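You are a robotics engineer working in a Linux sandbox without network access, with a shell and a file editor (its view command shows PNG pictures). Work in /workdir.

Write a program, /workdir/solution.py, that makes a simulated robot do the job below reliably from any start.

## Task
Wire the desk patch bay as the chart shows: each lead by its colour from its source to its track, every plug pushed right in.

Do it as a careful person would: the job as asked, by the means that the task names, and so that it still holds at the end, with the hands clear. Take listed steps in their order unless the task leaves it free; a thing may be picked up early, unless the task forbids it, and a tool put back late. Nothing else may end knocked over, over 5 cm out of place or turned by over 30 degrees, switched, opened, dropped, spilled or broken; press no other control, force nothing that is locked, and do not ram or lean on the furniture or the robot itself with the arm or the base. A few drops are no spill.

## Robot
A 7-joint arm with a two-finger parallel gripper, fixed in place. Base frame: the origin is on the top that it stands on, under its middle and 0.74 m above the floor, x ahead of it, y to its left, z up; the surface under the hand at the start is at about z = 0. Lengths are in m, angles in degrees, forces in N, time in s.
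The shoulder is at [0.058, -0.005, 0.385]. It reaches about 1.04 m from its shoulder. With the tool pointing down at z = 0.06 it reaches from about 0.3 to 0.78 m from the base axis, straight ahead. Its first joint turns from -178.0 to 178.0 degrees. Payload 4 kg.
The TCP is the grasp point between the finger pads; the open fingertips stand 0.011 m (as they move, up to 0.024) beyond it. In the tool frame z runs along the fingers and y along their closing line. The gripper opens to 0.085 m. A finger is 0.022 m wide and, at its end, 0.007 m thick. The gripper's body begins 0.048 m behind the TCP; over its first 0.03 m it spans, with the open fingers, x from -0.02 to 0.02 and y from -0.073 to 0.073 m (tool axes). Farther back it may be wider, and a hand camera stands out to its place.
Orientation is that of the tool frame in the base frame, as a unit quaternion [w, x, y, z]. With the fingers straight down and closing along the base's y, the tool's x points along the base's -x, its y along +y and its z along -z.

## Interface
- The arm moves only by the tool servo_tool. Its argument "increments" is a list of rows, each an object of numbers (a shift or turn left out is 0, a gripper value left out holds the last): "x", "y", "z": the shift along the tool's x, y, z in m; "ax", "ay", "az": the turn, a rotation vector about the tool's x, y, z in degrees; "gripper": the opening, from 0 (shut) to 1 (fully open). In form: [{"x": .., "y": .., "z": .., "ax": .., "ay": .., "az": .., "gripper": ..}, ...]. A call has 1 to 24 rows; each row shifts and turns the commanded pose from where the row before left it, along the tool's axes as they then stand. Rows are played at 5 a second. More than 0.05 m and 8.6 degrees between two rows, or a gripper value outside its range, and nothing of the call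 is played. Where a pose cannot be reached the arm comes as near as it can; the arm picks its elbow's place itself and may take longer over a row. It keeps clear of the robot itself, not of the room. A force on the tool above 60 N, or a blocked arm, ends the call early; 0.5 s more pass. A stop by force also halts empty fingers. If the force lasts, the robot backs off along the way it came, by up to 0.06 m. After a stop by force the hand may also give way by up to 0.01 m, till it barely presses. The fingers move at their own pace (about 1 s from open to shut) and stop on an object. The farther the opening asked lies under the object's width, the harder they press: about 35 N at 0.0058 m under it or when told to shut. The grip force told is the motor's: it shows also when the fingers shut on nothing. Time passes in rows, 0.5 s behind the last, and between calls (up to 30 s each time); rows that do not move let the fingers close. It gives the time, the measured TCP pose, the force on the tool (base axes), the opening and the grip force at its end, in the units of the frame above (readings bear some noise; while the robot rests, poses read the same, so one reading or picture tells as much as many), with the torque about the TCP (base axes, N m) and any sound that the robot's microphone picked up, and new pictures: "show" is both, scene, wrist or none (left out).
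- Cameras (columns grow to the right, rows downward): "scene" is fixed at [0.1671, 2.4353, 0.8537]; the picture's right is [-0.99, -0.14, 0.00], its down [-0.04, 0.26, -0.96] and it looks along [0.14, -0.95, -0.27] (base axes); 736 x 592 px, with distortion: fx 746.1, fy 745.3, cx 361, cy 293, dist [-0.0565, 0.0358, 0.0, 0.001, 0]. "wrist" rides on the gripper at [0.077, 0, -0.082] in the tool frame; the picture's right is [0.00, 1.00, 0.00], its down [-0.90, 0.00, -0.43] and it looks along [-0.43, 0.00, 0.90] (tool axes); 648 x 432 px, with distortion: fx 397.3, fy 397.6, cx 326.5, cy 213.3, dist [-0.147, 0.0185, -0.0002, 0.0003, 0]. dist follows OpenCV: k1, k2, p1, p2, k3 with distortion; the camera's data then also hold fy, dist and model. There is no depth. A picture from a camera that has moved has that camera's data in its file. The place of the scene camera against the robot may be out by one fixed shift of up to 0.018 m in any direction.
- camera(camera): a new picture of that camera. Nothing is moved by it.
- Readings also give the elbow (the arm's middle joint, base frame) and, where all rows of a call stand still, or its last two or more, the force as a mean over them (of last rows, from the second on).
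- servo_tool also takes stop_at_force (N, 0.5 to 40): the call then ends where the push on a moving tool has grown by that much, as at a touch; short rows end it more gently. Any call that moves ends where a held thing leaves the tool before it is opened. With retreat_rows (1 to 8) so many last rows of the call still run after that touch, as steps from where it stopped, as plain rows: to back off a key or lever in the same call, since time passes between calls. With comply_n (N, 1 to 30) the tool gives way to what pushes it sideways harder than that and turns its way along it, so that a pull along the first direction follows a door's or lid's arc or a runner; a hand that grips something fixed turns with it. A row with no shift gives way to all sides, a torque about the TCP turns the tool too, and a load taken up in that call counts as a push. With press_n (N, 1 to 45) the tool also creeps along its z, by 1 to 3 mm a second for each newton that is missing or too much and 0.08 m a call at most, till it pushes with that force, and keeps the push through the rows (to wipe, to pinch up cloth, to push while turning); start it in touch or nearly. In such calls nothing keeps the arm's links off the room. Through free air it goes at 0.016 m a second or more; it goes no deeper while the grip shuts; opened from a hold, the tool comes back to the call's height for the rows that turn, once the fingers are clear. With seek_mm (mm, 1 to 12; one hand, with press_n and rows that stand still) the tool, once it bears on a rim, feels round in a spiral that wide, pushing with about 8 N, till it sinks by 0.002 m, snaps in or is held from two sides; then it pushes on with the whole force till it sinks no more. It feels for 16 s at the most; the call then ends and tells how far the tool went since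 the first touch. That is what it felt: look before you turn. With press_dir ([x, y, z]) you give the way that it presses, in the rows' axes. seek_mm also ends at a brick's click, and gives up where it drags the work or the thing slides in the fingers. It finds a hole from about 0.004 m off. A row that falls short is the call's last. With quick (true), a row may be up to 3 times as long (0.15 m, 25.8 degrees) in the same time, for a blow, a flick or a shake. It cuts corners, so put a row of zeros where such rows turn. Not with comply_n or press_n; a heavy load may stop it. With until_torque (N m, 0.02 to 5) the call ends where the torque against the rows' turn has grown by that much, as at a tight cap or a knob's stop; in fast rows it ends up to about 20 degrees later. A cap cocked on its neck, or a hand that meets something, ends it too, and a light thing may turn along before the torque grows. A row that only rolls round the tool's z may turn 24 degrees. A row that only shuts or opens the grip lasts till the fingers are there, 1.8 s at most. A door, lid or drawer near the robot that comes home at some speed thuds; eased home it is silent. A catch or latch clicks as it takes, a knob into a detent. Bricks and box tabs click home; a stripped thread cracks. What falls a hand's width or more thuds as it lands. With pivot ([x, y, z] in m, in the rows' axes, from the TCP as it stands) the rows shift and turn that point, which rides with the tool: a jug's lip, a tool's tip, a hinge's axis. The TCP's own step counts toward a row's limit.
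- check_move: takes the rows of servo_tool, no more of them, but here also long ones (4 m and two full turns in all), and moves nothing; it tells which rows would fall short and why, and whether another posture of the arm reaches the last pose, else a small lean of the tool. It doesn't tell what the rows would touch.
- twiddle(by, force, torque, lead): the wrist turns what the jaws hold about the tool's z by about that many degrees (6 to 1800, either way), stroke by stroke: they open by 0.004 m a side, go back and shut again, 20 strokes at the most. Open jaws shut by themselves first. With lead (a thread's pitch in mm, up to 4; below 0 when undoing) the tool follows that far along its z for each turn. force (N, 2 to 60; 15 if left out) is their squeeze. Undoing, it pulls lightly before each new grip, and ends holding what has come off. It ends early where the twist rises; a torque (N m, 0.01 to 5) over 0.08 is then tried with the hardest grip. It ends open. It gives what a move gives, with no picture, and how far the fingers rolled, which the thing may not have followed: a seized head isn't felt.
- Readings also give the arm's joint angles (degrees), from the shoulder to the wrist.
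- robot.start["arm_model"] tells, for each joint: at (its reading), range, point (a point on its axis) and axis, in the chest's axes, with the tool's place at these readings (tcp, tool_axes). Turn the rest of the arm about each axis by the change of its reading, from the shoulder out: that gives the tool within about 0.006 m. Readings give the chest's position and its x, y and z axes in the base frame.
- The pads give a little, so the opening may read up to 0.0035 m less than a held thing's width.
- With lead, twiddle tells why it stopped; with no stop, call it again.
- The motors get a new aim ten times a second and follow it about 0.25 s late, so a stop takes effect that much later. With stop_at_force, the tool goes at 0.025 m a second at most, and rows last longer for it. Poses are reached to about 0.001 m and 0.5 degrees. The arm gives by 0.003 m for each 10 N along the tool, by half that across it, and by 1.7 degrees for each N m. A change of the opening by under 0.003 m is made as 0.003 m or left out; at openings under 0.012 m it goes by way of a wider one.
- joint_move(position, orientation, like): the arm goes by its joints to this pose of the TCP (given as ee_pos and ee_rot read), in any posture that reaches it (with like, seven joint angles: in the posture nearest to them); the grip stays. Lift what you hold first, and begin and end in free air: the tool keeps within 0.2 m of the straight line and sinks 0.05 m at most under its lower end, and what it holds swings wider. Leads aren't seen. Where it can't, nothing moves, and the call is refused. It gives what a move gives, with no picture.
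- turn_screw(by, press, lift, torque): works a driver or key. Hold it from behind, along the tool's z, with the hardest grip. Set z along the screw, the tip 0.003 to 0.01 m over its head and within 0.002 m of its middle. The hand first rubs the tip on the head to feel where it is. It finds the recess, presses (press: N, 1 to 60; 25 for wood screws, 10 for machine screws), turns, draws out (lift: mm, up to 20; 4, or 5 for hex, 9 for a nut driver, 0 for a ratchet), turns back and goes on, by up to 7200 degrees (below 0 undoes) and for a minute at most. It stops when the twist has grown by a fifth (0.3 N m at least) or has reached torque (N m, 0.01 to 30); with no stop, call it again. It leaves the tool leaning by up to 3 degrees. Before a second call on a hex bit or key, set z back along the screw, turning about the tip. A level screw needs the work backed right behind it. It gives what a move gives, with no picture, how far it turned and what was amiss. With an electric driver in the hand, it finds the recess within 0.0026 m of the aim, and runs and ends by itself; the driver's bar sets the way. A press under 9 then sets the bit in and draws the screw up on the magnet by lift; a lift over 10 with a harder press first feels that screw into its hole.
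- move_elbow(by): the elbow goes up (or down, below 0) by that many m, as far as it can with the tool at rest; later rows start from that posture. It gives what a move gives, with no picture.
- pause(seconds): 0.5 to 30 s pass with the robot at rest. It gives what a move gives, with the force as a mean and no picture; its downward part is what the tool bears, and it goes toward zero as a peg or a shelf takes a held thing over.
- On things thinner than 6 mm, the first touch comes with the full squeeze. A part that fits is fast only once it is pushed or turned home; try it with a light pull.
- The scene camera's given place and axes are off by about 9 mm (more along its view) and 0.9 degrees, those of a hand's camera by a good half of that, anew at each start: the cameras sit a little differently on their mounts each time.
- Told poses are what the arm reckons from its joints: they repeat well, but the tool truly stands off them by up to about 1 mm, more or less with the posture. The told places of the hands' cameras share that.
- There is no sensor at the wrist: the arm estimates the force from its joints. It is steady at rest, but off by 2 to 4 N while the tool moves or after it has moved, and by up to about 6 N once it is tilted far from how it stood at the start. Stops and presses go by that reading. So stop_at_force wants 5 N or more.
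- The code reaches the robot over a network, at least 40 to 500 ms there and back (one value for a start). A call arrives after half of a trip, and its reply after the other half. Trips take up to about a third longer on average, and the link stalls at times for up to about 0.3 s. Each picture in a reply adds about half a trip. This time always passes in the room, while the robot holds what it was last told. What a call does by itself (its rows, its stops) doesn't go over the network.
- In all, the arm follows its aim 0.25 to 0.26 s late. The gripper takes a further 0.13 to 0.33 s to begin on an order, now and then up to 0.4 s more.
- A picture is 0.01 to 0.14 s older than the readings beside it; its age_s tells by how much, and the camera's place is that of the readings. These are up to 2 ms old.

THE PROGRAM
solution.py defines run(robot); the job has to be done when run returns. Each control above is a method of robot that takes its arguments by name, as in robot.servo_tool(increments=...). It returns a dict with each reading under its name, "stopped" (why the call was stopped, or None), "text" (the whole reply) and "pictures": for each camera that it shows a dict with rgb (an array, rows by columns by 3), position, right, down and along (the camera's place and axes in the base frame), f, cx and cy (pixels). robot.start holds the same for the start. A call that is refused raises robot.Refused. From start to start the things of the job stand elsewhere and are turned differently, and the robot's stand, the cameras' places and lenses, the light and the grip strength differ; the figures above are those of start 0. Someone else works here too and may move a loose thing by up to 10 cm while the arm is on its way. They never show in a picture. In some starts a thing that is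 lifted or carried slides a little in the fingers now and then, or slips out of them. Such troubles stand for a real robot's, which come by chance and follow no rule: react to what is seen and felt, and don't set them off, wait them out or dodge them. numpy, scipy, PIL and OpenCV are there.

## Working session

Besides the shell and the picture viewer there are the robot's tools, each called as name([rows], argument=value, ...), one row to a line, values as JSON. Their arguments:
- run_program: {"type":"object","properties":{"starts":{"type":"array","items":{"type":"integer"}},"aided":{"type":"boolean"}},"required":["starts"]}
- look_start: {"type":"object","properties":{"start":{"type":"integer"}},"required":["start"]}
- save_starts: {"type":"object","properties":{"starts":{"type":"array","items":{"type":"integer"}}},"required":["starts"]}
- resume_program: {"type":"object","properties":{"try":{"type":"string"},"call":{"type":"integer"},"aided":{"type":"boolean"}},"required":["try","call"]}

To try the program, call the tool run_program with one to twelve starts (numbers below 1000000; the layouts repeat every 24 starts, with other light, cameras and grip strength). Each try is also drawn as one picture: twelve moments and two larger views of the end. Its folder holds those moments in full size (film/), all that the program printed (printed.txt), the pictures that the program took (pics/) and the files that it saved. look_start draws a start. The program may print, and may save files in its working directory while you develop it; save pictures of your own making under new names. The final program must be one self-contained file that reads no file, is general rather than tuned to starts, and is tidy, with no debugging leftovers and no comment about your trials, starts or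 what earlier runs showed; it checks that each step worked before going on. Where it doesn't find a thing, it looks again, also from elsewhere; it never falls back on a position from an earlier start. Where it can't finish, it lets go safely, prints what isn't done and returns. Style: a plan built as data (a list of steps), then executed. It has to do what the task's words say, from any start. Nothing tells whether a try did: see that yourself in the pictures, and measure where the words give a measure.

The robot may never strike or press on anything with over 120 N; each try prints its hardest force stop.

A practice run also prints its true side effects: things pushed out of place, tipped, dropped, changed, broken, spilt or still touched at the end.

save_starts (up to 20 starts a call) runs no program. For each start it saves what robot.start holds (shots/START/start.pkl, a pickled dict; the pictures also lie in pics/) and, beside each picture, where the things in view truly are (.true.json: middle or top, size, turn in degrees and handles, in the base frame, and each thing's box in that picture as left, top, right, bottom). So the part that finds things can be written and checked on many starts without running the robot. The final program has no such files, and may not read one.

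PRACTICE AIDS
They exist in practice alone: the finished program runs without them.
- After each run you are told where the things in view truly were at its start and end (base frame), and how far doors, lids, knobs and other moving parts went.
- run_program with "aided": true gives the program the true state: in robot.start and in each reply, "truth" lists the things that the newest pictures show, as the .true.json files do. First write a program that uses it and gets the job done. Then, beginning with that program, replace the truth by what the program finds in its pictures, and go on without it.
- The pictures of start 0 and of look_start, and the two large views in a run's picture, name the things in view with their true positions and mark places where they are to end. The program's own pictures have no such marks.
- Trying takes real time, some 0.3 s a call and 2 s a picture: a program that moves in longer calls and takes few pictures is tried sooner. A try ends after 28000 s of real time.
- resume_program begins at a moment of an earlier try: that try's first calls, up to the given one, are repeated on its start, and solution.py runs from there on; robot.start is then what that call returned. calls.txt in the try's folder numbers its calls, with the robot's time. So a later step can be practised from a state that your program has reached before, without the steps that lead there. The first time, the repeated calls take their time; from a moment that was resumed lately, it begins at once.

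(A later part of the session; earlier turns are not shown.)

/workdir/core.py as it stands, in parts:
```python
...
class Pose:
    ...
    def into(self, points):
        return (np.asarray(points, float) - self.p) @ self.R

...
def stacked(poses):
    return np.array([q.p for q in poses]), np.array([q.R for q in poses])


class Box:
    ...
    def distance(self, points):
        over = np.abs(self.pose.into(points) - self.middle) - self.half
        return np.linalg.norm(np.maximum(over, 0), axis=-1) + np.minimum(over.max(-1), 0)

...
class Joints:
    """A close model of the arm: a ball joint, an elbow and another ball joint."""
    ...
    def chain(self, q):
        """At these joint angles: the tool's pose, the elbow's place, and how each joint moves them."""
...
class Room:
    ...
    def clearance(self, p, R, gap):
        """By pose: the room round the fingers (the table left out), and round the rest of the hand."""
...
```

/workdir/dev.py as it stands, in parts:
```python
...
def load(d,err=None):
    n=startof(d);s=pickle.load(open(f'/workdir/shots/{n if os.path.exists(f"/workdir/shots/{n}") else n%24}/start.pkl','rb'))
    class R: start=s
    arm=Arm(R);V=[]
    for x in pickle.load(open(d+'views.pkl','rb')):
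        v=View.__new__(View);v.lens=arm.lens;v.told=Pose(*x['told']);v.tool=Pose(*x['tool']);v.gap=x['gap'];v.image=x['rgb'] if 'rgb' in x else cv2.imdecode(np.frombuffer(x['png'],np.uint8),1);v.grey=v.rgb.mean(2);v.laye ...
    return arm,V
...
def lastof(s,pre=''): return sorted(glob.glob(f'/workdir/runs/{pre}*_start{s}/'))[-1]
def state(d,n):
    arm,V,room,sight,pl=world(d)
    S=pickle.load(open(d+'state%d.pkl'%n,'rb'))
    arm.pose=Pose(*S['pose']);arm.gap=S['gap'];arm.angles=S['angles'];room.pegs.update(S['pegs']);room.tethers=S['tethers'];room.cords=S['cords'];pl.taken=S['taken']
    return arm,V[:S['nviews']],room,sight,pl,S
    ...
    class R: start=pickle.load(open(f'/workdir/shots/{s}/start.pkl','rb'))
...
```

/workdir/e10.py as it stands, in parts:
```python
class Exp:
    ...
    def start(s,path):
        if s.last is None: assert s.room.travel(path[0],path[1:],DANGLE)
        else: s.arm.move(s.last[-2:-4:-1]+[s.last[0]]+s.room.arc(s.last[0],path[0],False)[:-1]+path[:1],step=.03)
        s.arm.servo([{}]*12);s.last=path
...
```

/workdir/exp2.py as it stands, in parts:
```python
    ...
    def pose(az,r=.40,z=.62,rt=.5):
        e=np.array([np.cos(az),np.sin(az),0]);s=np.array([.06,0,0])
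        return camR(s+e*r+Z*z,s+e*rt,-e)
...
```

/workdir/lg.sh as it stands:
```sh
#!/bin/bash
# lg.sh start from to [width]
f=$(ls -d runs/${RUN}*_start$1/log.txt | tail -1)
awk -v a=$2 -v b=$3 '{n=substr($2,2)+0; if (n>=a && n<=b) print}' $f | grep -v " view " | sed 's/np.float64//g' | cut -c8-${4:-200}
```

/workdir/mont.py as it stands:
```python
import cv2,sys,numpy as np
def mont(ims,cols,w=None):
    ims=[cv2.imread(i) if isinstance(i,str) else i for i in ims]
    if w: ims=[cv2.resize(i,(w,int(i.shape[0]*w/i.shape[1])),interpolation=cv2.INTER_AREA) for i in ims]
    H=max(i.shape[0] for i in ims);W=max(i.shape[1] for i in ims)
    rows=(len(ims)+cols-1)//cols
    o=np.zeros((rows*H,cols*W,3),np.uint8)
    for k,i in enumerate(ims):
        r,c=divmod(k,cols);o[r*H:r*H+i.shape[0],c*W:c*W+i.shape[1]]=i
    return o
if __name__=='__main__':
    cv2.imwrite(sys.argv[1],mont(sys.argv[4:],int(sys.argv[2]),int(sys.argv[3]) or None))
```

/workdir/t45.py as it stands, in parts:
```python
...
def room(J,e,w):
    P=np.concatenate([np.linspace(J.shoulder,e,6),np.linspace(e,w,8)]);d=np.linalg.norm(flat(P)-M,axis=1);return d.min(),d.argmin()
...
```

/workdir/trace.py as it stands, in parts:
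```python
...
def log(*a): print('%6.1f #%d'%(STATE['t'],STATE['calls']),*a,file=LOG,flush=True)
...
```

```bash
cd /workdir && cat sv.py | head -30; grep -n "" runs/045_start46/log.txt | tail -42 | cut -d: -f2- | cut -c8-190 | head -30; echo; RUN=045 ./lg.sh 41 1094 1200 220 | head -40
```

```text
# sv.py start cols scale views... : montage of the views of the last run of a start
import sys,pickle,cv2,glob,numpy as np
from mont import mont
def views(s,pre=__import__('os').environ.get('RUN','')):
    d=sorted(glob.glob(f'/workdir/runs/{pre}*_start{s}/'))[-1];return d,pickle.load(open(d+'views.pkl','rb'))
def img(V,k,scale,tag=''):
    im=cv2.imdecode(np.frombuffer(V[k]['png'],np.uint8),1)[...,::-1].copy()
    im=cv2.resize(im,None,fx=scale,fy=scale,interpolation=cv2.INTER_AREA);cv2.putText(im,'%s%d'%(tag,k),(3,14),0,.5,(0,255,255),1);return im
if __name__=='__main__':
    cols,scale=int(sys.argv[1]),float(sys.argv[2]);ims=[]
    for a in sys.argv[3:]:
        s,ks=a.split(':');d,V=views(s)
        for k in ks.split(','):
            r=[int(x) for x in k.split('-')]
            ims+=[img(V,i,scale,s+':') for i in range(r[0],r[-1]+1)]
    cv2.imwrite('v/a.png',mont(ims,cols))
#1596 plugs white ['Plug([ 0.5842 -0.076   0.0105] [ 0.95  0.28 -0.16] 0.85)err [-1.4 -1.7  1.5] tilt 80/90']
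#1596 found white (-0.106 -0.135 0.010 h196) r248 D204
#1596 to second [] 0.0s
#1596 > straighten white Plug([ 0.5842 -0.076   0.0105] [ 0.95  0.28 -0.16] 0.85) [V320, V321] 
#1596 traced [('22222222222222222112222', 134)]
#1596 any grips 1 [Grip( a75 c0.6 Plug([ 0.5842 -0.076   0.0105] [ 0.95  0.28 -0.16] 1.00)), Grip( a105 c0.7 Plug([ 0.5842 -0.076   0.0105] [ 0.95  0.28 -0.16] 1.00)), Grip( a75f c1.1
#1596 > take white Grip( a75 c0.6 Plug([ 0.5842 -0.076   0.0105] [ 0.95  0.28 -0.16] 1.00)) [V320, V321] [Pose([ 0.577 -0.08   0.068] z[ 0.1   0.03 -0.99]), Pose([ 0.541 -0.096  0.08 
#1602 joint_move True [-18.  22.  -0.  77.  -0. -25.  72.] [-29.6  23.5 -17.1  76.   -5.4 -25.1  84.9]
#1604 joint_move True [-18.  22.   0.  77.   0.  25.  72.] [-13.4  22.5   7.7  76.4  -7.5  25.7  77.6]
#1606 joint_move True [-9. 27.  0. 68. -3. 79. 26.] [-0.9 27.3 14.6 68.7 -9.6 79.8 31.1]
#1609 view 322 [ 0.65 -0.05  0.19]
#1609 checked Plug([ 0.5834 -0.0767  0.0096] [ 0.94  0.31 -0.14] 0.63) err [-2.3 -1.9  0.9] tilt 81/90
#1611 view 323 [ 0.65 -0.05  0.14]
#1611 checked None 
#1624 view 324 [0.29 0.1  0.29]
#1624 plugs white ['Plug([0.3836 0.0392 0.0069] [ 0.1  -0.99 -0.02] 0.49)err [  1.8 -25.7  -0.4] tilt 88/86']
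#1627 view 325 [0.38 0.22 0.27]
#1627 plugs white ['Plug([0.3829 0.0388 0.0107] [ 0.05  0.99 -0.09] 0.73)err [ 0.5 -2.3  2.5] tilt 84/86']
#1627 found white (0.095 -0.250 0.011 h267) r219 D263
#1627 to second [(7.3, 45, 270, 0.18), (7.7, 45, 280, 0.18), (8.3, 45, 255, 0.18), (9.5, 50, 275, 0.15), (9.6, 50, 280, 0.15)] 8.8s
#1627 > take white Grip( a45 c1.4 Plug([0.3829 0.0388 0.0107] [ 0.05  0.99 -0.09] 1.00)) [V324, V325] [Pose([0.381 0.015 0.067] z[ 0.03  0.64 -0.77]), Pose([ 0.437 -0.042  0.18 ] z[ 0
#1630 view 326 [0.38 0.01 0.21]
#1630 checked Plug([0.383  0.039  0.0112] [ 0.03  1.   -0.03] 0.87) err [ 0.4 -2.1  3.8] tilt 88/86
#1632 view 327 [0.38 0.02 0.16]
#1632 checked Plug([0.3831 0.0406 0.0066] [ 0.04  1.   -0.  ] 0.81) err [ 0.6 -0.4 -0.5] tilt 89/86
#1637 view 328 [0.38 0.02 0.18]
#1637 in hand Plug([-0.0037 -0.0005  0.0243] [ 0.68 -0.01  0.73] 4.25) 0.0129 err [-1.1 -1.  -0.9] tilt 82/81
#1645 > insert [1, 4] [-0.003  1.     0.   ] 
#1646 view 329 [ 0.41 -0.38  0.13]
#1646 in hand Plug([-0.0019  0.001   0.0235] [ 0.73 -0.    0.69] 3.76) 0.0129 err [-1.7 -0.5  0.6] tilt 3/3

#1094 > first_end orange 
#1097 plugs orange ['Plug([0.6112 0.221  0.0066] [-0.82  0.57 -0.  ] 0.68)err [ 1.3 -1.2 -0.5] tilt 89/89', 'Plug([0.6109 0.1991 0.0067] [-0.99  0.15 -0.01] 0.62)err [ 0.  -1.1 -2.4] tilt 89/96']
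#1100 plugs orange ['Plug([0.6111 0.2213 0.0067] [-0.83  0.56 -0.01] 0.81)err [ 1.2 -1.  -0.4] tilt 89/89', 'Plug([0.6125 0.2001 0.0077] [-0.98  0.18  0.11] 0.74)err [1.8 0.2 0. ] tilt 96/96']
#1100 found orange (-0.209 -0.035 0.007 h280) (-0.195 -0.019 0.008 h304)
#1100 traced [('22222222222222222222222', 198), ('22222222222222022222222', -195)]
#1100 curls [-1] {(-1, 278): 23.1, (-1, 268): 23.9, (-1, 288): 17.7, (-1, 258): 29.1} 0.0s
#1100 > fetch orange 
#1112 plugs orange ['Plug([0.6104 0.2226 0.0106] [-0.81  0.56 -0.16] 0.82)err [0.7 0.2 1.7] tilt 80/89', 'Plug([0.6116 0.2005 0.0076] [-0.99  0.13 -0.06] 0.79)err [ -0.2 -26.9  -0.1] tilt 86/89']
#1115 plugs orange ['Plug([0.6105 0.2221 0.0072] [-0.82  0.58 -0.04] 0.75)err [ 0.7 -0.  -0.3] tilt 87/89', 'Plug([0.6121 0.2003 0.0069] [-0.98  0.17  0.1 ] 0.72)err [ 1.4  0.4 -0.8] tilt 95/96']
#1115 found orange (-0.209 -0.036 0.007 h280) (-0.195 -0.020 0.007 h305)
#1115 traced [('22222222122222222222222', 191), ('22222220222222222222222', -208)]
#1115 any grips 2 [Grip(cable15 a90f c1.9 Plug([0.7269 0.1288 0.0027] [-0.92  0.4   0.  ] 1.00)), Grip(cable17 a90f c1.9 Plug([0.7455 0.1257 0.0025] [-1.    0.08  0.  ] 1.00)), Grip(cable15 a90 c2.1 Plug([0.7269 0
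#1115 lanes 147 [[Pose([0.454 0.43  0.378] z[-0.  0. -1.]), Pose([0.454 0.43  0.257] z[-0.  0. -1.]), Pose([0.417 0.293 0.028] z[-0.  0. -1.])]] 2.9s
#1115 > take orange Grip(cable15 a90f c1.9 Plug([0.7269 0.1288 0.0027] [-0.92  0.4   0.  ] 1.00)) [V205, V206] [Pose([0.721 0.131 0.084] z[-0. -0. -1.]), Pose([0.675 0.122 0.51 ] z[ 0.26  0.05 -0.96]), Pose([0.598
#1118 checked Plug([0.7269 0.1288 0.0027] [-0.92  0.4   0.  ] 1.00) 
#1120 checked Plug([0.7269 0.1288 0.0027] [-0.92  0.4   0.  ] 1.00) 
#1139 plugs orange ['Plug([0.4315 0.3982 0.0723] [0.31 0.36 0.88] 0.51)err [ 18.3 -43.5  75.9] tilt 151/90', 'Plug([0.7494 0.74   0.039 ] [-0.67  0.73 -0.07] 0.51)err [311.4 297.8  31.1] tilt 85/90']
#1142 plugs orange ['Plug([0.4315 0.3982 0.0719] [0.31 0.37 0.88] 0.51)err [ 18.2 -43.4  75.4] tilt 151/90', 'Plug([0.5666 0.3903 0.1944] [-0.69 -0.58  0.44] 0.45)err [128.3 -67.6 192.7] tilt 116/90']
#1145 plugs orange ['Plug([0.5341 0.3047 0.1967] [-0.42  0.53 -0.74] 0.52)err [  99.1 -140.   180.8] tilt 42/90']
#1148 plugs orange []
#1151 plugs orange ['Plug([0.453  0.3819 0.0987] [0.37 0.49 0.79] 0.46)']
#1154 plugs orange ['Plug([0.4573 0.387  0.1058] [0.27 0.94 0.18] 0.43)err [ 30.6 -52.6 101. ] tilt 100/90']
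#1157 plugs orange []
#1160 plugs orange ['Plug([0.4408 0.4048 0.1316] [0.28 0.65 0.71] 0.46)err [ 14.2 -38.4 133.1] tilt 134/90']
#1163 plugs orange ['Plug([0.4375 0.4055 0.1312] [0.18 0.66 0.73] 0.50)err [  9.7 -37.6 133. ] tilt 136/90']
#1166 plugs orange []
#1169 plugs orange []
#1172 plugs orange []
#1175 plugs orange []
#1179 plugs orange ['Plug([ 0.3665 -0.4227  0.0847] [-0.1  -0.77 -0.63] 0.44)err [ -51.7 -878.    70.2] tilt 51/90']
#1182 plugs orange []
#1185 plugs orange []
#1185 ! find no loose orange plug was found
#1185 > put_down 
```

```bash
cd /workdir && tail -22 runs/045_start46/log.txt | cut -c8-170; RUN=045 python3 sv.py 3 0.66 46:333-338 41:209-211
```

```text
#1627 > take white Grip( a45 c1.4 Plug([0.3829 0.0388 0.0107] [ 0.05  0.99 -0.09] 1.00)) [V324, V325] [Pose([0.381 0.015 0.067] z[ 0.03  0.64 -0.77]), Pose([ 0.437
#1630 view 326 [0.38 0.01 0.21]
#1630 checked Plug([0.383  0.039  0.0112] [ 0.03  1.   -0.03] 0.87) err [ 0.4 -2.1  3.8] tilt 88/86
#1632 view 327 [0.38 0.02 0.16]
#1632 checked Plug([0.3831 0.0406 0.0066] [ 0.04  1.   -0.  ] 0.81) err [ 0.6 -0.4 -0.5] tilt 89/86
#1637 view 328 [0.38 0.02 0.18]
#1637 in hand Plug([-0.0037 -0.0005  0.0243] [ 0.68 -0.01  0.73] 4.25) 0.0129 err [-1.1 -1.  -0.9] tilt 82/81
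#1645 > insert [1, 4] [-0.003  1.     0.   ] 
#1646 view 329 [ 0.41 -0.38  0.13]
#1646 in hand Plug([-0.0019  0.001   0.0235] [ 0.73 -0.    0.69] 3.76) 0.0129 err [-1.7 -0.5  0.6] tilt 3/3
#1648 view 330 [ 0.41 -0.38  0.13]
#1648 in hand Plug([-0.0016  0.001   0.0231] [ 0.73 -0.01  0.68] 3.93) 0.0129 err [-1.2 -1.   0.6] tilt 0/1
#1651 view 331 [ 0.41 -0.38  0.12]
#1651 in hand Plug([-0.0016  0.0011  0.0233] [ 0.73 -0.01  0.68] 4.04) 0.0129 err [-1.2 -0.3  0.5] tilt 0/2
#1657 pressed (np.float64(12.4),) [ 0.4083 -0.2619  0.0914] [-5.2 -0.7 12.3] 0.0129
#1659 pressed (np.float64(21.4),) [ 0.4081 -0.2615  0.0881] [-4.6 -0.3 20.2] 0.0132
#1662 view 332 [ 0.41 -0.38  0.09]
#1662 proud 0.0 [0.062]
#1669 view 333 [ 0.48 -0.44  0.35]
#1672 view 334 [ 0.48 -0.24  0.45]
#1675 view 335 [ 0.67 -0.17  0.41]
#1678 view 336 [ 0.57 -0.01  0.4 ]Traceback (most recent call last):
  File "/workdir/sv.py", line 15, in <module>
    ims+=[img(V,i,scale,s+':') for i in range(r[0],r[-1]+1)]
          ~~~^^^^^^^^^^^^^^^^^
  File "/workdir/sv.py", line 7, in img
    im=cv2.imdecode(np.frombuffer(V[k]['png'],np.uint8),1)[...,::-1].copy()
                                  ~^^^
IndexError: list index out of range
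```

View /workdir/v/a.png

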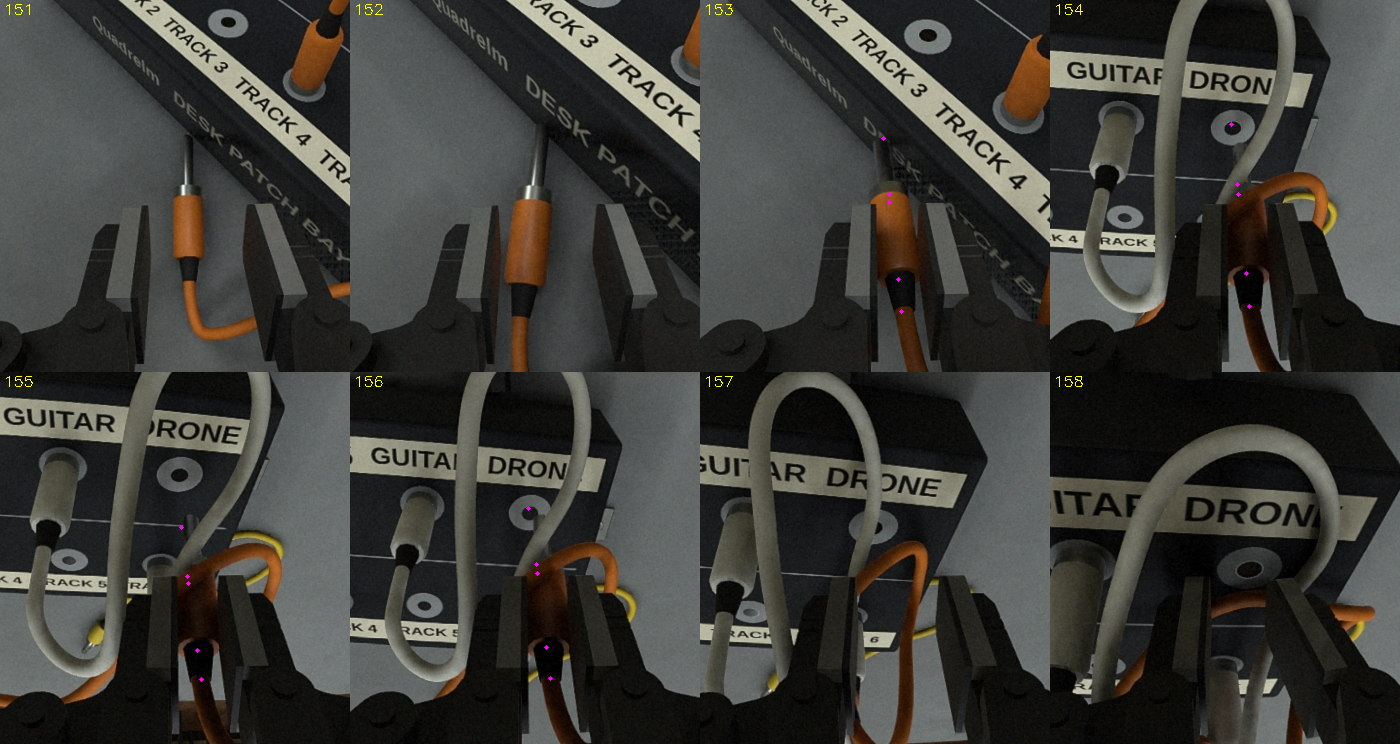

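```bash
cd /workdir && RUN=045 python3 sv.py 3 0.7 46:331-333 41:209-211
```

```text
(no output)
```

View /workdir/v/a.png

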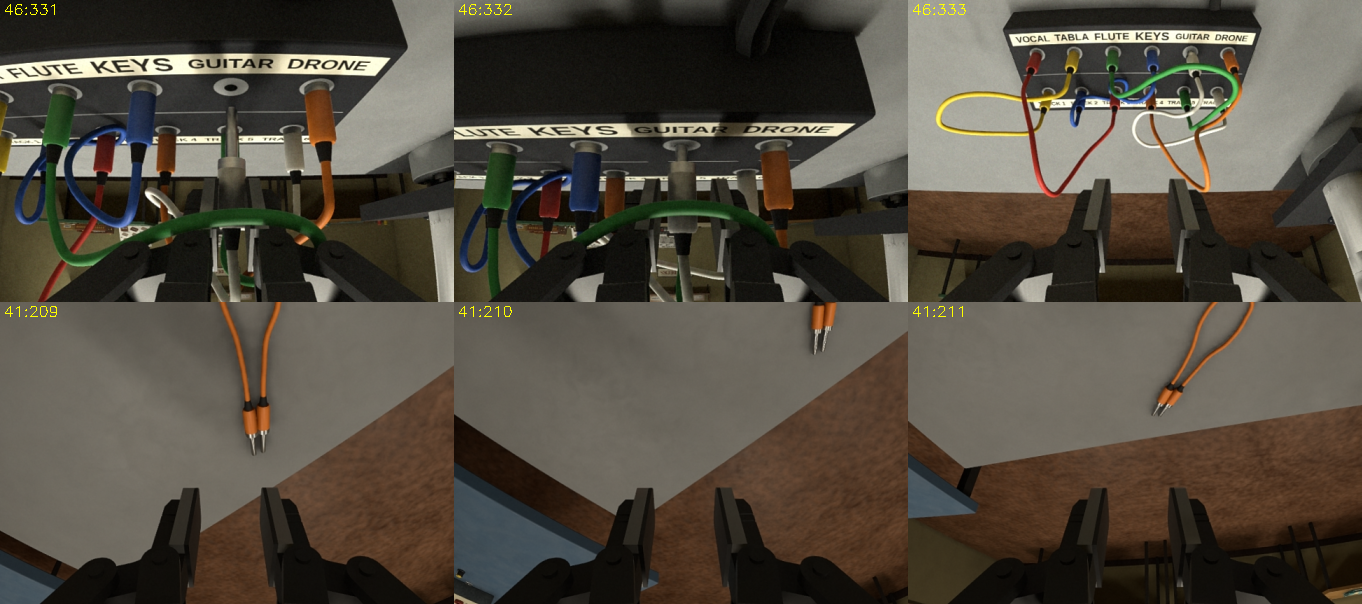

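```bash
cd /workdir && cat > t64.py <<'E'
import glob,re,numpy as np
rows=[];sh=[]
for f in sorted(glob.glob('runs/04[35]*/log.txt')):
    home=None;z=None;first=False;pin=None
    for l in open(f):
        m=re.search(r'in hand Plug\(\[(.*?)\] \[(.*?)\]',l)
        if m:
            a,b=(np.array(x.split(),float) for x in m.groups());b/=np.linalg.norm(b);home=.015+a@b+.0485;first=True;ang=np.degrees(np.arccos(b[2]));held=(a,b)
        m=re.search(r'pressed \(.*?([\d.]+)\)?,\) \[(.*?)\] \[(.*?)\] ([\d.]+)',l)
        if m: z=float(m[2].split()[2]);F=float(m[3].split()[2]);gap=float(m[4])
        m=re.search(r'pinched ([\d.]+)',l)
        if m: pin=float(m[1])
        m=re.search(r'#(\d+) proud (\S+) \[(.*)\]',l)
        if m and m[3] and z:
            t=(float(m[3].split(',')[0])-.052)*1000
            if first: rows.append((round((z-home)*1000,1),round(t),m[2],f[9:-8],m[1]))
            else:
                a,b=held;corner=np.array([.011,0,.025]);sh.append((round((z-(.045+corner@b+.033))*1000,1),round(t),m[2],round(F),pin,gap,f[9:-8],m[1]))
            first=False
for T in (range(-2,2),range(2,8),range(8,15),range(15,40)):
    print('truth',T,' '.join('%s'%r[0] for r in sorted(rows) if r[1] in T))
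print('picture off:',[r for r in rows if r[2]=='?' or abs(float(r[2])-r[1])>1.5])
print('after shoulder push')
for T in (range(-2,2),range(2,8),range(8,15),range(15,40)):
    print('truth',T,' '.join('%s/%d/%.1f'%(r[0],r[3],r[5]*1000) for r in sorted(sh) if r[1] in T))
print('picture off:',[r for r in sh if r[2]=='?' or abs(float(r[2])-r[1])>1.5])
E
python3 t64.py
```

```text
truth range(-2, 2) -4.4 -2.6 -2.4 -2.0 -1.6 -1.4 -1.2 -1.1 -1.0 -1.0 -0.9 -0.9 -0.9 -0.9 -0.9 -0.9 -0.8 -0.8 -0.8 -0.7 -0.7 -0.7 -0.6 -0.6 -0.6 -0.6 -0.6 -0.6 -0.5 -0.5 -0.5 -0.5 -0.4 -0.4 -0.4 -0.3 -0.3 -0.3 -0.3 -0.2 -0.2 -0.2 -0.2 -0.2 -0.2 -0.2 -0.2 -0.1 -0.1 -0.1 -0.1 -0.1 -0.0 -0.0 -0.0 0.1 0.2 0.3 0.3 0.3 0.4 0.4 0.4 0.4 0.5 0.5 0.6 0.6 0.6 0.7 0.9 1.0 2.1
truth range(2, 8) 2.0 3.3 3.5 3.8 3.8 4.0 4.2 4.3 4.3 4.4 4.6 4.8 5.2 5.4 5.4 5.8 6.2 7.2
truth range(8, 15) 7.5 7.8 8.8 8.9 9.3 9.5 9.5 9.6 9.7 9.9 9.9 9.9 9.9 10.0 10.1 10.2 10.4 10.4 10.4 10.5 10.6 10.8 11.5 11.6 11.9 13.6
truth range(15, 40) 19.0 19.1 19.5 19.8 20.2 20.6 20.8 21.8
picture off: [(np.float64(19.5), 19, '21.0', 'start43', '1426'), (np.float64(9.9), 10, '0.0', 'start46', '1662')]
after shoulder push
truth range(-2, 2) -3.8/26/7.2 -1.3/34/8.0 -1.2/43/8.1 -1.2/34/6.4 -0.9/29/7.9 -0.8/42/7.1 0.5/31/5.1 1.5/29/6.9 1.9/27/7.2 1.9/29/7.6 1.9/30/6.0 2.3/29/7.1 2.4/29/5.9 2.4/28/7.2 2.4/29/7.2 2.6/28/6.3 2.6/28/7.1 2.6/27/6.3 2.6/27/6.7 2.6/30/7.3 2.6/29/6.7 2.6/29/6.8 2.7/27/7.2 2.7/24/7.1 2.7/28/6.7 2.7/28/7.3 2.7/29/7.0 2.7/29/7.1 2.7/24/7.0 2.7/29/6.8 2.8/28/6.9 2.8/25/6.3 2.9/30/6.7 3.0/28/6.7 3.0/27/7.1 3.0/29/6.7 3.0/34/6.8 3.1/29/6.4 3.3/32/6.5 3.4/31/6.7 3.4/27/6.0 3.4/29/6.9 3.4/30/6.7 3.4/28/7.1 3.4/21/6.8 3.7/28/6.8 3.8/28/6.7 3.9/31/6.5 3.9/28/5.9 3.9/30/5.1 4.1/28/6.8 4.4/29/6.4
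truth range(2, 8) 1.2/30/8.1 1.5/40/8.1 4.9/27/7.5 4.9/26/7.3 6.6/28/7.1
truth range(8, 15) 7.6/26/6.0 10.5/31/7.1 13.0/28/6.8 13.6/30/6.8
truth range(15, 40) 
picture off: []
```

```bash
cd /workdir && f() { grep -A$3 "#$2 > " runs/045_start$1/log.txt | grep -o "view [0-9]*" | head -${4:-2} | tr '\n' ' '; echo; }; f 43 424 8; f 43 2494 8; f 45 523 8;  f 45 839 8; f 46 742 8; f 31 1879 8; f 41 776 8; f 43 1224 8; RUN=045 ./lg.sh 43 424 447 250 | grep -v "plugs yel\|joint_move"; RUN=045 ./lg.sh 43 300 320 200; grep -h STOP runs/045_start{45,31,41}/log.txt | grep -v "it sank\|force on the tool changed" | cut -c8-170
```

```text
view 76 view 77 
view 428 view 429 
view 113 view 114 
view 173 view 174 
view 153 view 154 
view 347 view 348 
view 138 view 139 
view 217 view 218 
#424 > second_end yellow 
#430 found yellow (-0.048 -0.116 0.007 h310) r149 D279
#430 to second [] 0.0s
#430 > straighten yellow Plug([0.1942 0.429  0.0065] [-0.77 -0.64 -0.  ] 0.91) [V76, V77] 
#430 traced [('22122222022222000111111', 124)]
#430 any grips 1 [Grip( a120 c0.7 Plug([0.1942 0.429  0.0065] [-0.77 -0.64 -0.  ] 1.00)), Grip( a135 c1.1 Plug([0.1942 0.429  0.0065] [-0.77 -0.64 -0.  ] 1.00)), Grip( a135f c1.2 Plug([0.1942 0.429  0.0065] [-0.77 -0.64 -0.  ] 1.00)) ..190] 0.
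#430 > take yellow Grip( a120 c0.7 Plug([0.1942 0.429  0.0065] [-0.77 -0.64 -0.  ] 1.00)) [V76, V77] [Pose([0.198 0.426 0.068] z[ 0.38  0.32 -0.87]), Pose([0.188 0.424 0.08 ] z[ 0.  0. -1.]), Pose([0.187 0.42  0.12 ] z[ 0.  0. -1.]) ..9] 
#430 travel failed Pose([0.176 0.414 0.094] z[ 0.38  0.32 -0.87])
#430 > take yellow Grip( a135 c1.1 Plug([0.1942 0.429  0.0065] [-0.77 -0.64 -0.  ] 1.00)) [V76, V77] [Pose([0.193 0.421 0.066] z[ 0.54  0.45 -0.71]), Pose([0.183 0.419 0.08 ] z[ 0.  0. -1.]), Pose([0.183 0.425 0.12 ] z[ 0.  0. -1.]) ..9] 
#435 checked Plug([0.1951 0.4297 0.0086] [-0.74 -0.63  0.21] 0.73) err [1.2 1.1 5.2] tilt 102/90
#437 checked Plug([0.2002 0.4316 0.0114] [-0.87 -0.45 -0.18] 0.57) err [4.7 5.1 3.2] tilt 79/90
#446 fell short [111.6  47.2  29.  114.4 170.9 -14.9 -58.9]
#446 ! straighten the arm fell short of its way
#446 > put_down 
#302 proud -0.2 [0.052]
#310 travel failed Pose([0.347 0.24  0.309] z[-0.23  0.41 -0.88])
#310 travel failed Pose([0.384 0.251 0.3  ] z[-0.44  0.35 -0.83])
#310 travel failed Pose([0.374 0.194 0.362] z[-0.23  0.41 -0.88])
#310 travel failed Pose([0.417 0.236 0.269] z[-0.44  0.6  -0.67])
#310 travel failed Pose([0.347 0.24  0.309] z[-0.23  0.41 -0.88])
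#310 travel failed Pose([0.382 0.311 0.408] z[-0.19  0.12 -0.97])
#310 travel failed Pose([0.433 0.326 0.3  ] z[-0.55  0.09 -0.83])
#310 travel failed Pose([0.411 0.205 0.354] z[-0.44  0.35 -0.83])
#310 travel failed Pose([0.347 0.24  0.309] z[-0.23  0.41 -0.88])
#310 travel failed Pose([0.382 0.311 0.408] z[-0.19  0.12 -0.97])
#310 travel failed Pose([0.433 0.326 0.3  ] z[-0.55  0.09 -0.83])
#310 travel failed Pose([0.411 0.205 0.354] z[-0.44  0.35 -0.83])
#310 travel failed Pose([0.347 0.24  0.309] z[-0.23  0.41 -0.88])
#310 travel failed Pose([0.382 0.311 0.408] z[-0.19  0.12 -0.97])
#310 travel failed Pose([0.433 0.326 0.3  ] z[-0.55  0.09 -0.83])
#310 travel failed Pose([0.411 0.205 0.354] z[-0.44  0.35 -0.83])
#310 > second_end yellow 
#314 STOP stopped in row 5: the arm was blocked (hand on something outside); the [0.5943, 0.3415, 0.8175] [-1.1, 1.1, -5.4]
#314 ! swing a move was stopped: stopped in row 5: the arm was blocked (hand on something outside); the commanded pose is now the measured one
#314 > put_down 
#415 STOP stopped in row 4: the arm was blocked; the commanded pose is now the m [0.5029, 0.3022, 0.1449] [5.0, -1.7, -2.8]
#418 STOP stopped in row 7: the arm was blocked; the commanded pose is now the m [0.46, 0.3065, 0.1283] [4.6, -0.9, -5.8]
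#421 STOP stopped in row 4: the arm was blocked; the commanded pose is now the m [0.447, 0.3041, 0.1482] [1.7, -1.4, -5.5]
#424 STOP stopped in row 7: the arm was blocked; the commanded pose is now the m [0.4335, 0.3099, 0.1326] [7.3, -0.1, -7.4]
#598 STOP stopped in row 1: the held thing left the tool; the commanded pose is  [0.5877, 0.1886, 0.0395] [0.4, 0.9, 2.0]
#1992 STOP stopped in row 10: the arm was blocked; the commanded pose is now the  [0.5771, 0.1808, 0.0748] [-5.3, 3.4, -4.5]
#2233 STOP stopped in row 4: the arm was blocked; the commanded pose is now the m [0.6415, 0.3026, 0.1308] [2.0, 1.6, -6.7]
#2237 STOP stopped in row 5: the arm was blocked; the commanded pose is now the m [0.5969, 0.2983, 0.089] [3.9, 1.3, 11.6]
#926 STOP stopped in row 11: the arm was blocked (forearm on something outside); [0.5395, 0.1587, 0.1134] [3.2, 2.0, 0.4]
#928 STOP stopped in row 2: the arm was blocked (forearm on something outside);  [0.5408, 0.1593, 0.113] [2.2, 2.0, -0.1]
#930 STOP stopped in row 3: the arm was blocked (forearm on something outside);  [0.5397, 0.1592, 0.1149] [4.1, 0.5, -0.8]
#115 STOP stopped in row 12: the force on the tool passed its limit at 69 N (the [0.7668, -0.0231, 0.8689] [-0.4, 2.4, -1.1]
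```

```bash
cd /workdir && RUN=045 python3 sv.py 4 0.53 43:76,77,428,217 45:113,114,173,174 46:153,154 31:347,348 41:138,139
```

```text
(no output)
```

View /workdir/v/a.png

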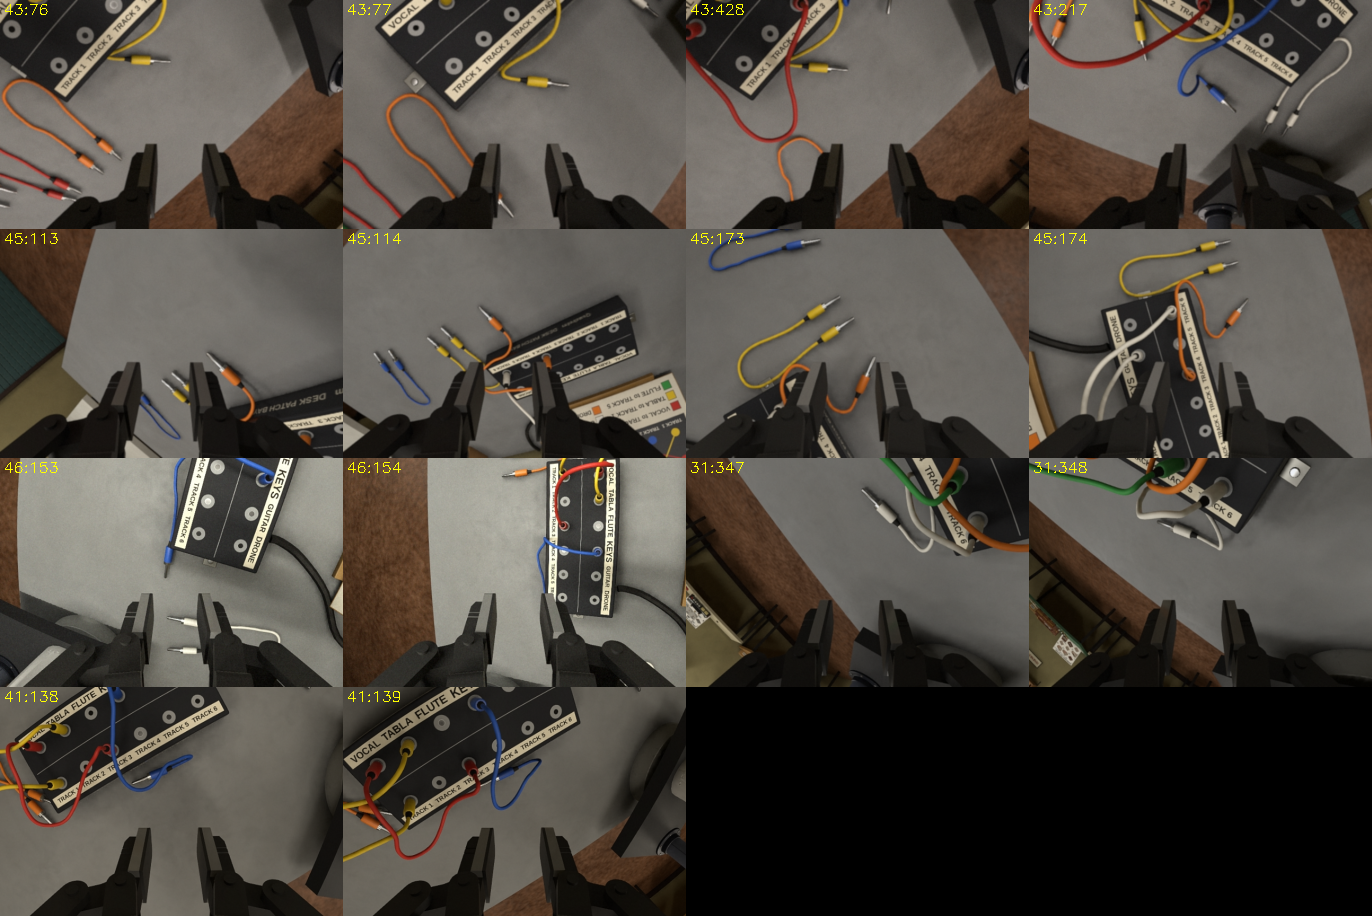

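```bash
cd /workdir && grep -n "def bay_solids" -A14 src/c_bay.py; grep -n "def chart_solids" -A8 src/*.py; RUN=045 ./lg.sh 45 400 424 170 | grep -v "in hand\|pressed"; RUN=045 ./lg.sh 45 2228 2240 170;  RUN=045 ./lg.sh 31 915 931 200; grep -n "^ *41[3-5]\b\|^ *926\b" runs/045_start45/calls.txt runs/045_start31/calls.txt | cut -c1-260; RUN=045 ./lg.sh 43 1825 1846 170; RUN=045 ./lg.sh 31 1314 1331 170;RUN=045 ./lg.sh 46 1462 1481 170
```

```text
132:def bay_solids(frame):
133-    """The bay itself, the wall behind it, and the back of the desk, where other things stand."""
134-    return {"bay": Box((-0.153, -0.069, -BAY_HEIGHT), (0.153, 0.069, 0.0), frame),
135-            "wall": Box((-2.0, 0.42, -1.0), (2.0, 1.0, 2.0), frame),
136-            "back": Box((-2.0, 0.28, -1.0), (2.0, 1.0, 0.06), frame)}
src/d_chart.py:56:def chart_solids(frame):
src/d_chart.py-57-    return {"chart": Box((-0.21, -0.19, -0.02), (0.21, 0.12, 0.003), frame @ CHART_LEAN),
src/d_chart.py-58-            "easel": Box((-0.16, -0.125, 0.0), (0.16, 0.1, 0.03), frame)}
#412 proud 0.4 []
#415 STOP stopped in row 4: the arm was blocked; the commanded pose is now the m [0.5029, 0.3022, 0.1449] [5.0, -1.7, -2.8]
#418 STOP stopped in row 7: the arm was blocked; the commanded pose is now the m [0.46, 0.3065, 0.1283] [4.6, -0.9, -5.8]
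#418 ! travel a move was stopped: stopped in row 7: the arm was blocked; the commanded pose is now the measured one
#418 > put_down 
#421 STOP stopped in row 4: the arm was blocked; the commanded pose is now the m [0.447, 0.3041, 0.1482] [1.7, -1.4, -5.5]
#424 STOP stopped in row 7: the arm was blocked; the commanded pose is now the m [0.4335, 0.3099, 0.1326] [7.3, -0.1, -7.4]
#424 ! travel a move was stopped: stopped in row 7: the arm was blocked; the commanded pose is now the measured one
#424 > second_end orange 
#2230 proud 0.2 []
#2233 STOP stopped in row 4: the arm was blocked; the commanded pose is now the m [0.6415, 0.3026, 0.1308] [2.0, 1.6, -6.7]
#2237 STOP stopped in row 5: the arm was blocked; the commanded pose is now the m [0.5969, 0.2983, 0.089] [3.9, 1.3, 11.6]
#2237 ! travel a move was stopped: stopped in row 5: the arm was blocked; the commanded pose is now the measured one
#2237 > put_down 
#921 > insert [1, 2] [-0.57   0.822  0.   ] 
#922 in hand Plug([0.0025 0.0012 0.0277] [0.88 0.01 0.48] 3.56) 0.0129 err [-0.9 -0.2  0.2] tilt 3/2
#924 in hand Plug([0.0026 0.0013 0.0274] [0.87 0.   0.49] 3.74) 0.0129 err [-0.6 -0.7 -0.2] tilt 0/2
#926 STOP stopped in row 11: the arm was blocked (forearm on something outside); [0.5395, 0.1587, 0.1134] [3.2, 2.0, 0.4]
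#926 ! insert a move was stopped: stopped in row 11: the arm was blocked (forearm on something outside); the commanded pose is now the measured one
#926 > put_down 
#928 STOP stopped in row 2: the arm was blocked (forearm on something outside);  [0.5408, 0.1593, 0.113] [2.2, 2.0, -0.1]
#930 STOP stopped in row 3: the arm was blocked (forearm on something outside);  [0.5397, 0.1592, 0.1149] [4.1, 0.5, -0.8]
runs/045_start45/calls.txt:413:413 691.6 s servo_tool
runs/045_start45/calls.txt:414:414 692.6 s servo_tool
runs/045_start45/calls.txt:415:415 694.6 s servo_tool
runs/045_start45/calls.txt:926:926 1637.7 s servo_tool
runs/045_start31/calls.txt:413:413 721.8 s servo_tool
runs/045_start31/calls.txt:414:414 722.7 s servo_tool
runs/045_start31/calls.txt:415:415 724.2 s servo_tool
runs/045_start31/calls.txt:926:926 1697.0 s servo_tool
#1830 plugs orange ['Plug([0.0188 0.5453 0.0066] [-0.34  0.94 -0.01] 0.86)', 'Plug([0.0635 0.5774 0.0069] [-0.31  0.95 -0.02] 0.85)']
#1833 plugs orange ['Plug([0.0637 0.5767 0.0069] [-0.33  0.95 -0.02] 0.88)', 'Plug([0.0189 0.545  0.0078] [-0.34  0.94 -0.07] 0.86)']
#1833 found orange (-0.195 -0.247 0.007 h199) (-0.163 -0.292 0.008 h200)
#1836 traced [('33333333332222211233333', -174), ('33333333333333311222222', 183)]
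#1836 curls [-1] {(-1, 278): 23.9, (-1, 268): 24.7, (-1, 288): 27.3, (-1, 258): 30.0} 0.0s
#1836 > take orange Grip( a35 c0.4 Plug([0.0189 0.545  0.0078] [-0.34  0.94 -0.07] 1.00)) [V320, V321, V322] [Pose([0.025 0.528 0.085] z[-0.27  0.73 -0.63])] 
#1839 checked Plug([0.0187 0.5458 0.0083] [-0.37  0.92 -0.1 ] 0.89) 
#1841 checked Plug([0.0177 0.5465 0.0066] [-0.33  0.94 -0.01] 0.92) 
#1846 in hand Plug([-0.0042  0.0006  0.0265] [ 0.57 -0.01  0.82] 4.12) 0.0129 
#1846 to first -1 [(4.7, 258, 235, 164), (6.6, 258, 235, 164), (6.8, 258, 235, 129)] 0.8s
#1846 travel failed Pose([0.056 0.337 0.377] z[-0.45  0.06 -0.89])
#1846 travel failed Pose([0.073 0.346 0.374] z[-0.62  0.17 -0.77])
#1846 travel failed Pose([0.056 0.337 0.377] z[-0.45  0.06 -0.89])
#1846 ! first_end there is no way to the orange lead's first socket
#1846 > put_down 
#1314 > first_end white 
#1317 plugs white ['Plug([ 0.2537 -0.1259  0.0055] [-0.83  0.55 -0.12] 0.74)err [-3.2 -1.4 -2.9] tilt 83/90', 'Plug([ 0.2966 -0.0978  0.0074] [-0.19  0.95  0.25] 0
#1320 plugs white ['Plug([ 0.2983 -0.0969  0.0107] [-0.25  0.96  0.15] 0.82)err [-0.7 -1.4  3.5] tilt 98/94', 'Plug([ 0.2556 -0.1251  0.0084] [-0.83  0.55 -0.1 ] 0
#1320 found white (0.336 0.071 0.011 h239) (0.387 0.061 0.008 h281)
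#1320 traced [('22222222222222222222222', 205), ('22222222222222222222222', -206)]
#1320 curls [-1] {(1, 245): 27.2, (1, 235): 19.8, (1, 255): 27.3, (1, 265): 20.3, (1, 275): 21.1, (1, 225): 13.4, (-1, 278): 9.3, (-1, 268): 8.4, (-1, 288): 9.4, (
#1320 > take white Grip( a50 c0.7 Plug([ 0.2983 -0.0969  0.0107] [-0.25  0.96  0.15] 1.00)) [V250, V251] [Pose([ 0.302 -0.111  0.085] z[-0.19  0.73 -0.66])] 
#1324 checked Plug([ 0.2983 -0.0968  0.0107] [-0.25  0.96  0.16] 0.90) err [-0.6 -1.3  3.6] tilt 99/94
#1326 checked Plug([ 0.2975 -0.0945  0.0067] [-0.26  0.97 -0.01] 0.71) err [-1.6  1.1 -2.4] tilt 89/94
#1331 in hand Plug([-0.0053 -0.0012  0.022 ] [ 0.84 -0.    0.55] 4.21) 0.0129 err [-0.1 -0.6 -1.2] tilt 96/95
#1331 to first -1 [] 1.3s
#1331 ! first_end there is no way to the white lead's first socket
#1331 > put_down 
#1462 > first_end white 
#1465 plugs white ['Plug([ 0.1162 -0.2278  0.0069] [-0.33  0.94 -0.02] 0.86)err [-1.8 -0.5 -0.3] tilt 88/90', 'Plug([ 0.1844 -0.2112  0.0074] [-0.13  0.99 -0.05] 0
#1468 plugs white ['Plug([ 0.1165 -0.2271  0.0085] [-0.31  0.95 -0.  ] 0.86)err [-1.2  0.3  1.4] tilt 89/90', 'Plug([ 0.1847 -0.2106  0.009 ] [-0.12  0.99  0.01] 0
#1468 found white (0.362 0.015 0.008 h287) (0.294 -0.002 0.009 h276)
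#1468 traced [('22222222222222221112222', 172), ('22222222222222111222222', -171)]
#1468 curls [1, -1] {(1, 245): 27.3, (1, 235): 27.4, (1, 255): 20.6, (1, 265): 21.0, (1, 275): 8.0, (1, 225): 21.1, (-1, 278): 11.5, (-1, 268): 13.0, (-1, 288): 11
#1468 > take white Grip( a40 c1.1 Plug([ 0.1847 -0.2106  0.009 ] [-0.12  0.99  0.01] 1.00)) [V296, V297] [Pose([ 0.187 -0.228  0.085] z[-0.1   0.76 -0.64]), Pose([
#1474 checked Plug([ 0.1852 -0.2117  0.0102] [-0.13  0.99 -0.01] 0.93) err [-0.3 -0.8  3.1] tilt 89/90
#1476 checked Plug([ 0.1854 -0.2109  0.007 ] [-0.13  0.99 -0.03] 0.94) err [-0.1 -0.  -0.3] tilt 88/90
#1481 in hand Plug([-0.0049 -0.0008  0.025 ] [ 0.68 -0.02  0.73] 4.54) 0.0129 err [-0.4 -0.7 -0.7] tilt 91/90
#1481 to first 1 [] 2.0s
#1481 ! first_end there is no way to the white lead's first socket
#1481 > put_down 
```

```bash
cd /workdir && cat > t65.py <<'E'
from dev import *
for s,cs in ((45,(415,418,1992,2233)),(31,(926,))):
    d=lastof(s,'045');T=pickle.load(open(d+'tracks.pkl','rb'))
    st=pickle.load(open(f'shots/{s}/start.pkl','rb'));J=Joints(st)
    for f in sorted(glob.glob(d+'state*.pkl'),key=lambda f:int(f.split('state')[1][:-4])):
        n=int(f.split('state')[1][:-4])
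        if any(abs(n-c)<7 for c in cs):
            S=pickle.load(open(f,'rb'));q=S['angles'];t,e,*_=J.chain(q);p,R=S['pose']
            print(s,n,q,'z',R[:,2].round(2),'elbow',e.round(2),'wrist',(p-J.hand*R[:,2]).round(2))
E
python3 t65.py; ls runs/045_start45/film | tr '\n' ' '; grep -c . runs/045_start45/log.txt; cat > t66.py <<'E'
from dev import *
import sys
d=lastof(31,'045');arm,V,room,sight,pl,S=state(d,926)
J=arm.joints;q=S['angles'];t,e,*_=J.chain(q);w=arm.pose.p-J.hand*arm.pose.R[:,2]
print('forearm-chart',room.solids['chart'].distance(np.linspace(w,e,8)).round(3),'hand',room.clearance(*stacked([arm.pose]),.013), pl.bay.into(np.array([w,e])))
print(room.solids['chart'].distance(np.linspace(arm.pose.p,w,8)).round(3))
E
python3 t66.py
```

```text
45 418 [ 49.8  69.1 -10.1  58.2  35.7  91.7  51. ] z [ 0.07 -0.69 -0.72] elbow [0.32 0.3  0.54] wrist [0.44 0.52 0.35]
45 424 [ 49.5  76.9  -9.2  42.1  28.4 108.3  53.2] z [-0.14 -0.75 -0.64] elbow [0.33 0.31 0.48] wrist [0.48 0.54 0.33]
45 1992 [ 11.1  60.7 -20.1  76.   26.5  54.5 -88.1] z [-0.08 -0.1  -0.99] elbow [0.42 0.06 0.59] wrist [0.6  0.21 0.38]
45 2237 [ 12.1  80.4   0.7  35.8 -36.1  89.8 -68.6] z [-0.47  0.49 -0.73] elbow [0.47 0.08 0.45] wrist [0.74 0.15 0.32]
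31 926 [  1.1  76.7  16.3  58.1 -54.1 100.1 -27.4] z [-0.5   0.71 -0.5 ] elbow [0.47 0.   0.48] wrist [ 0.69 -0.06  0.27]
00_0s.png 01_75s.png 02_222s.png 03_425s.png 04_732s.png 05_1011s.png 06_1538s.png 07_2105s.png 08_2597s.png 09_3033s.png 10_3728s.png 11_4220s.png 1191
forearm-chart [0.04  0.08  0.12  0.161 0.201 0.243 0.284 0.326] hand [array([0.0466]), array([-0.0252])] [[0.0314 0.3236 0.2227]
 [0.1445 0.1215 0.4351]]
[0.191 0.17  0.148 0.126 0.105 0.083 0.061 0.04 ]
```

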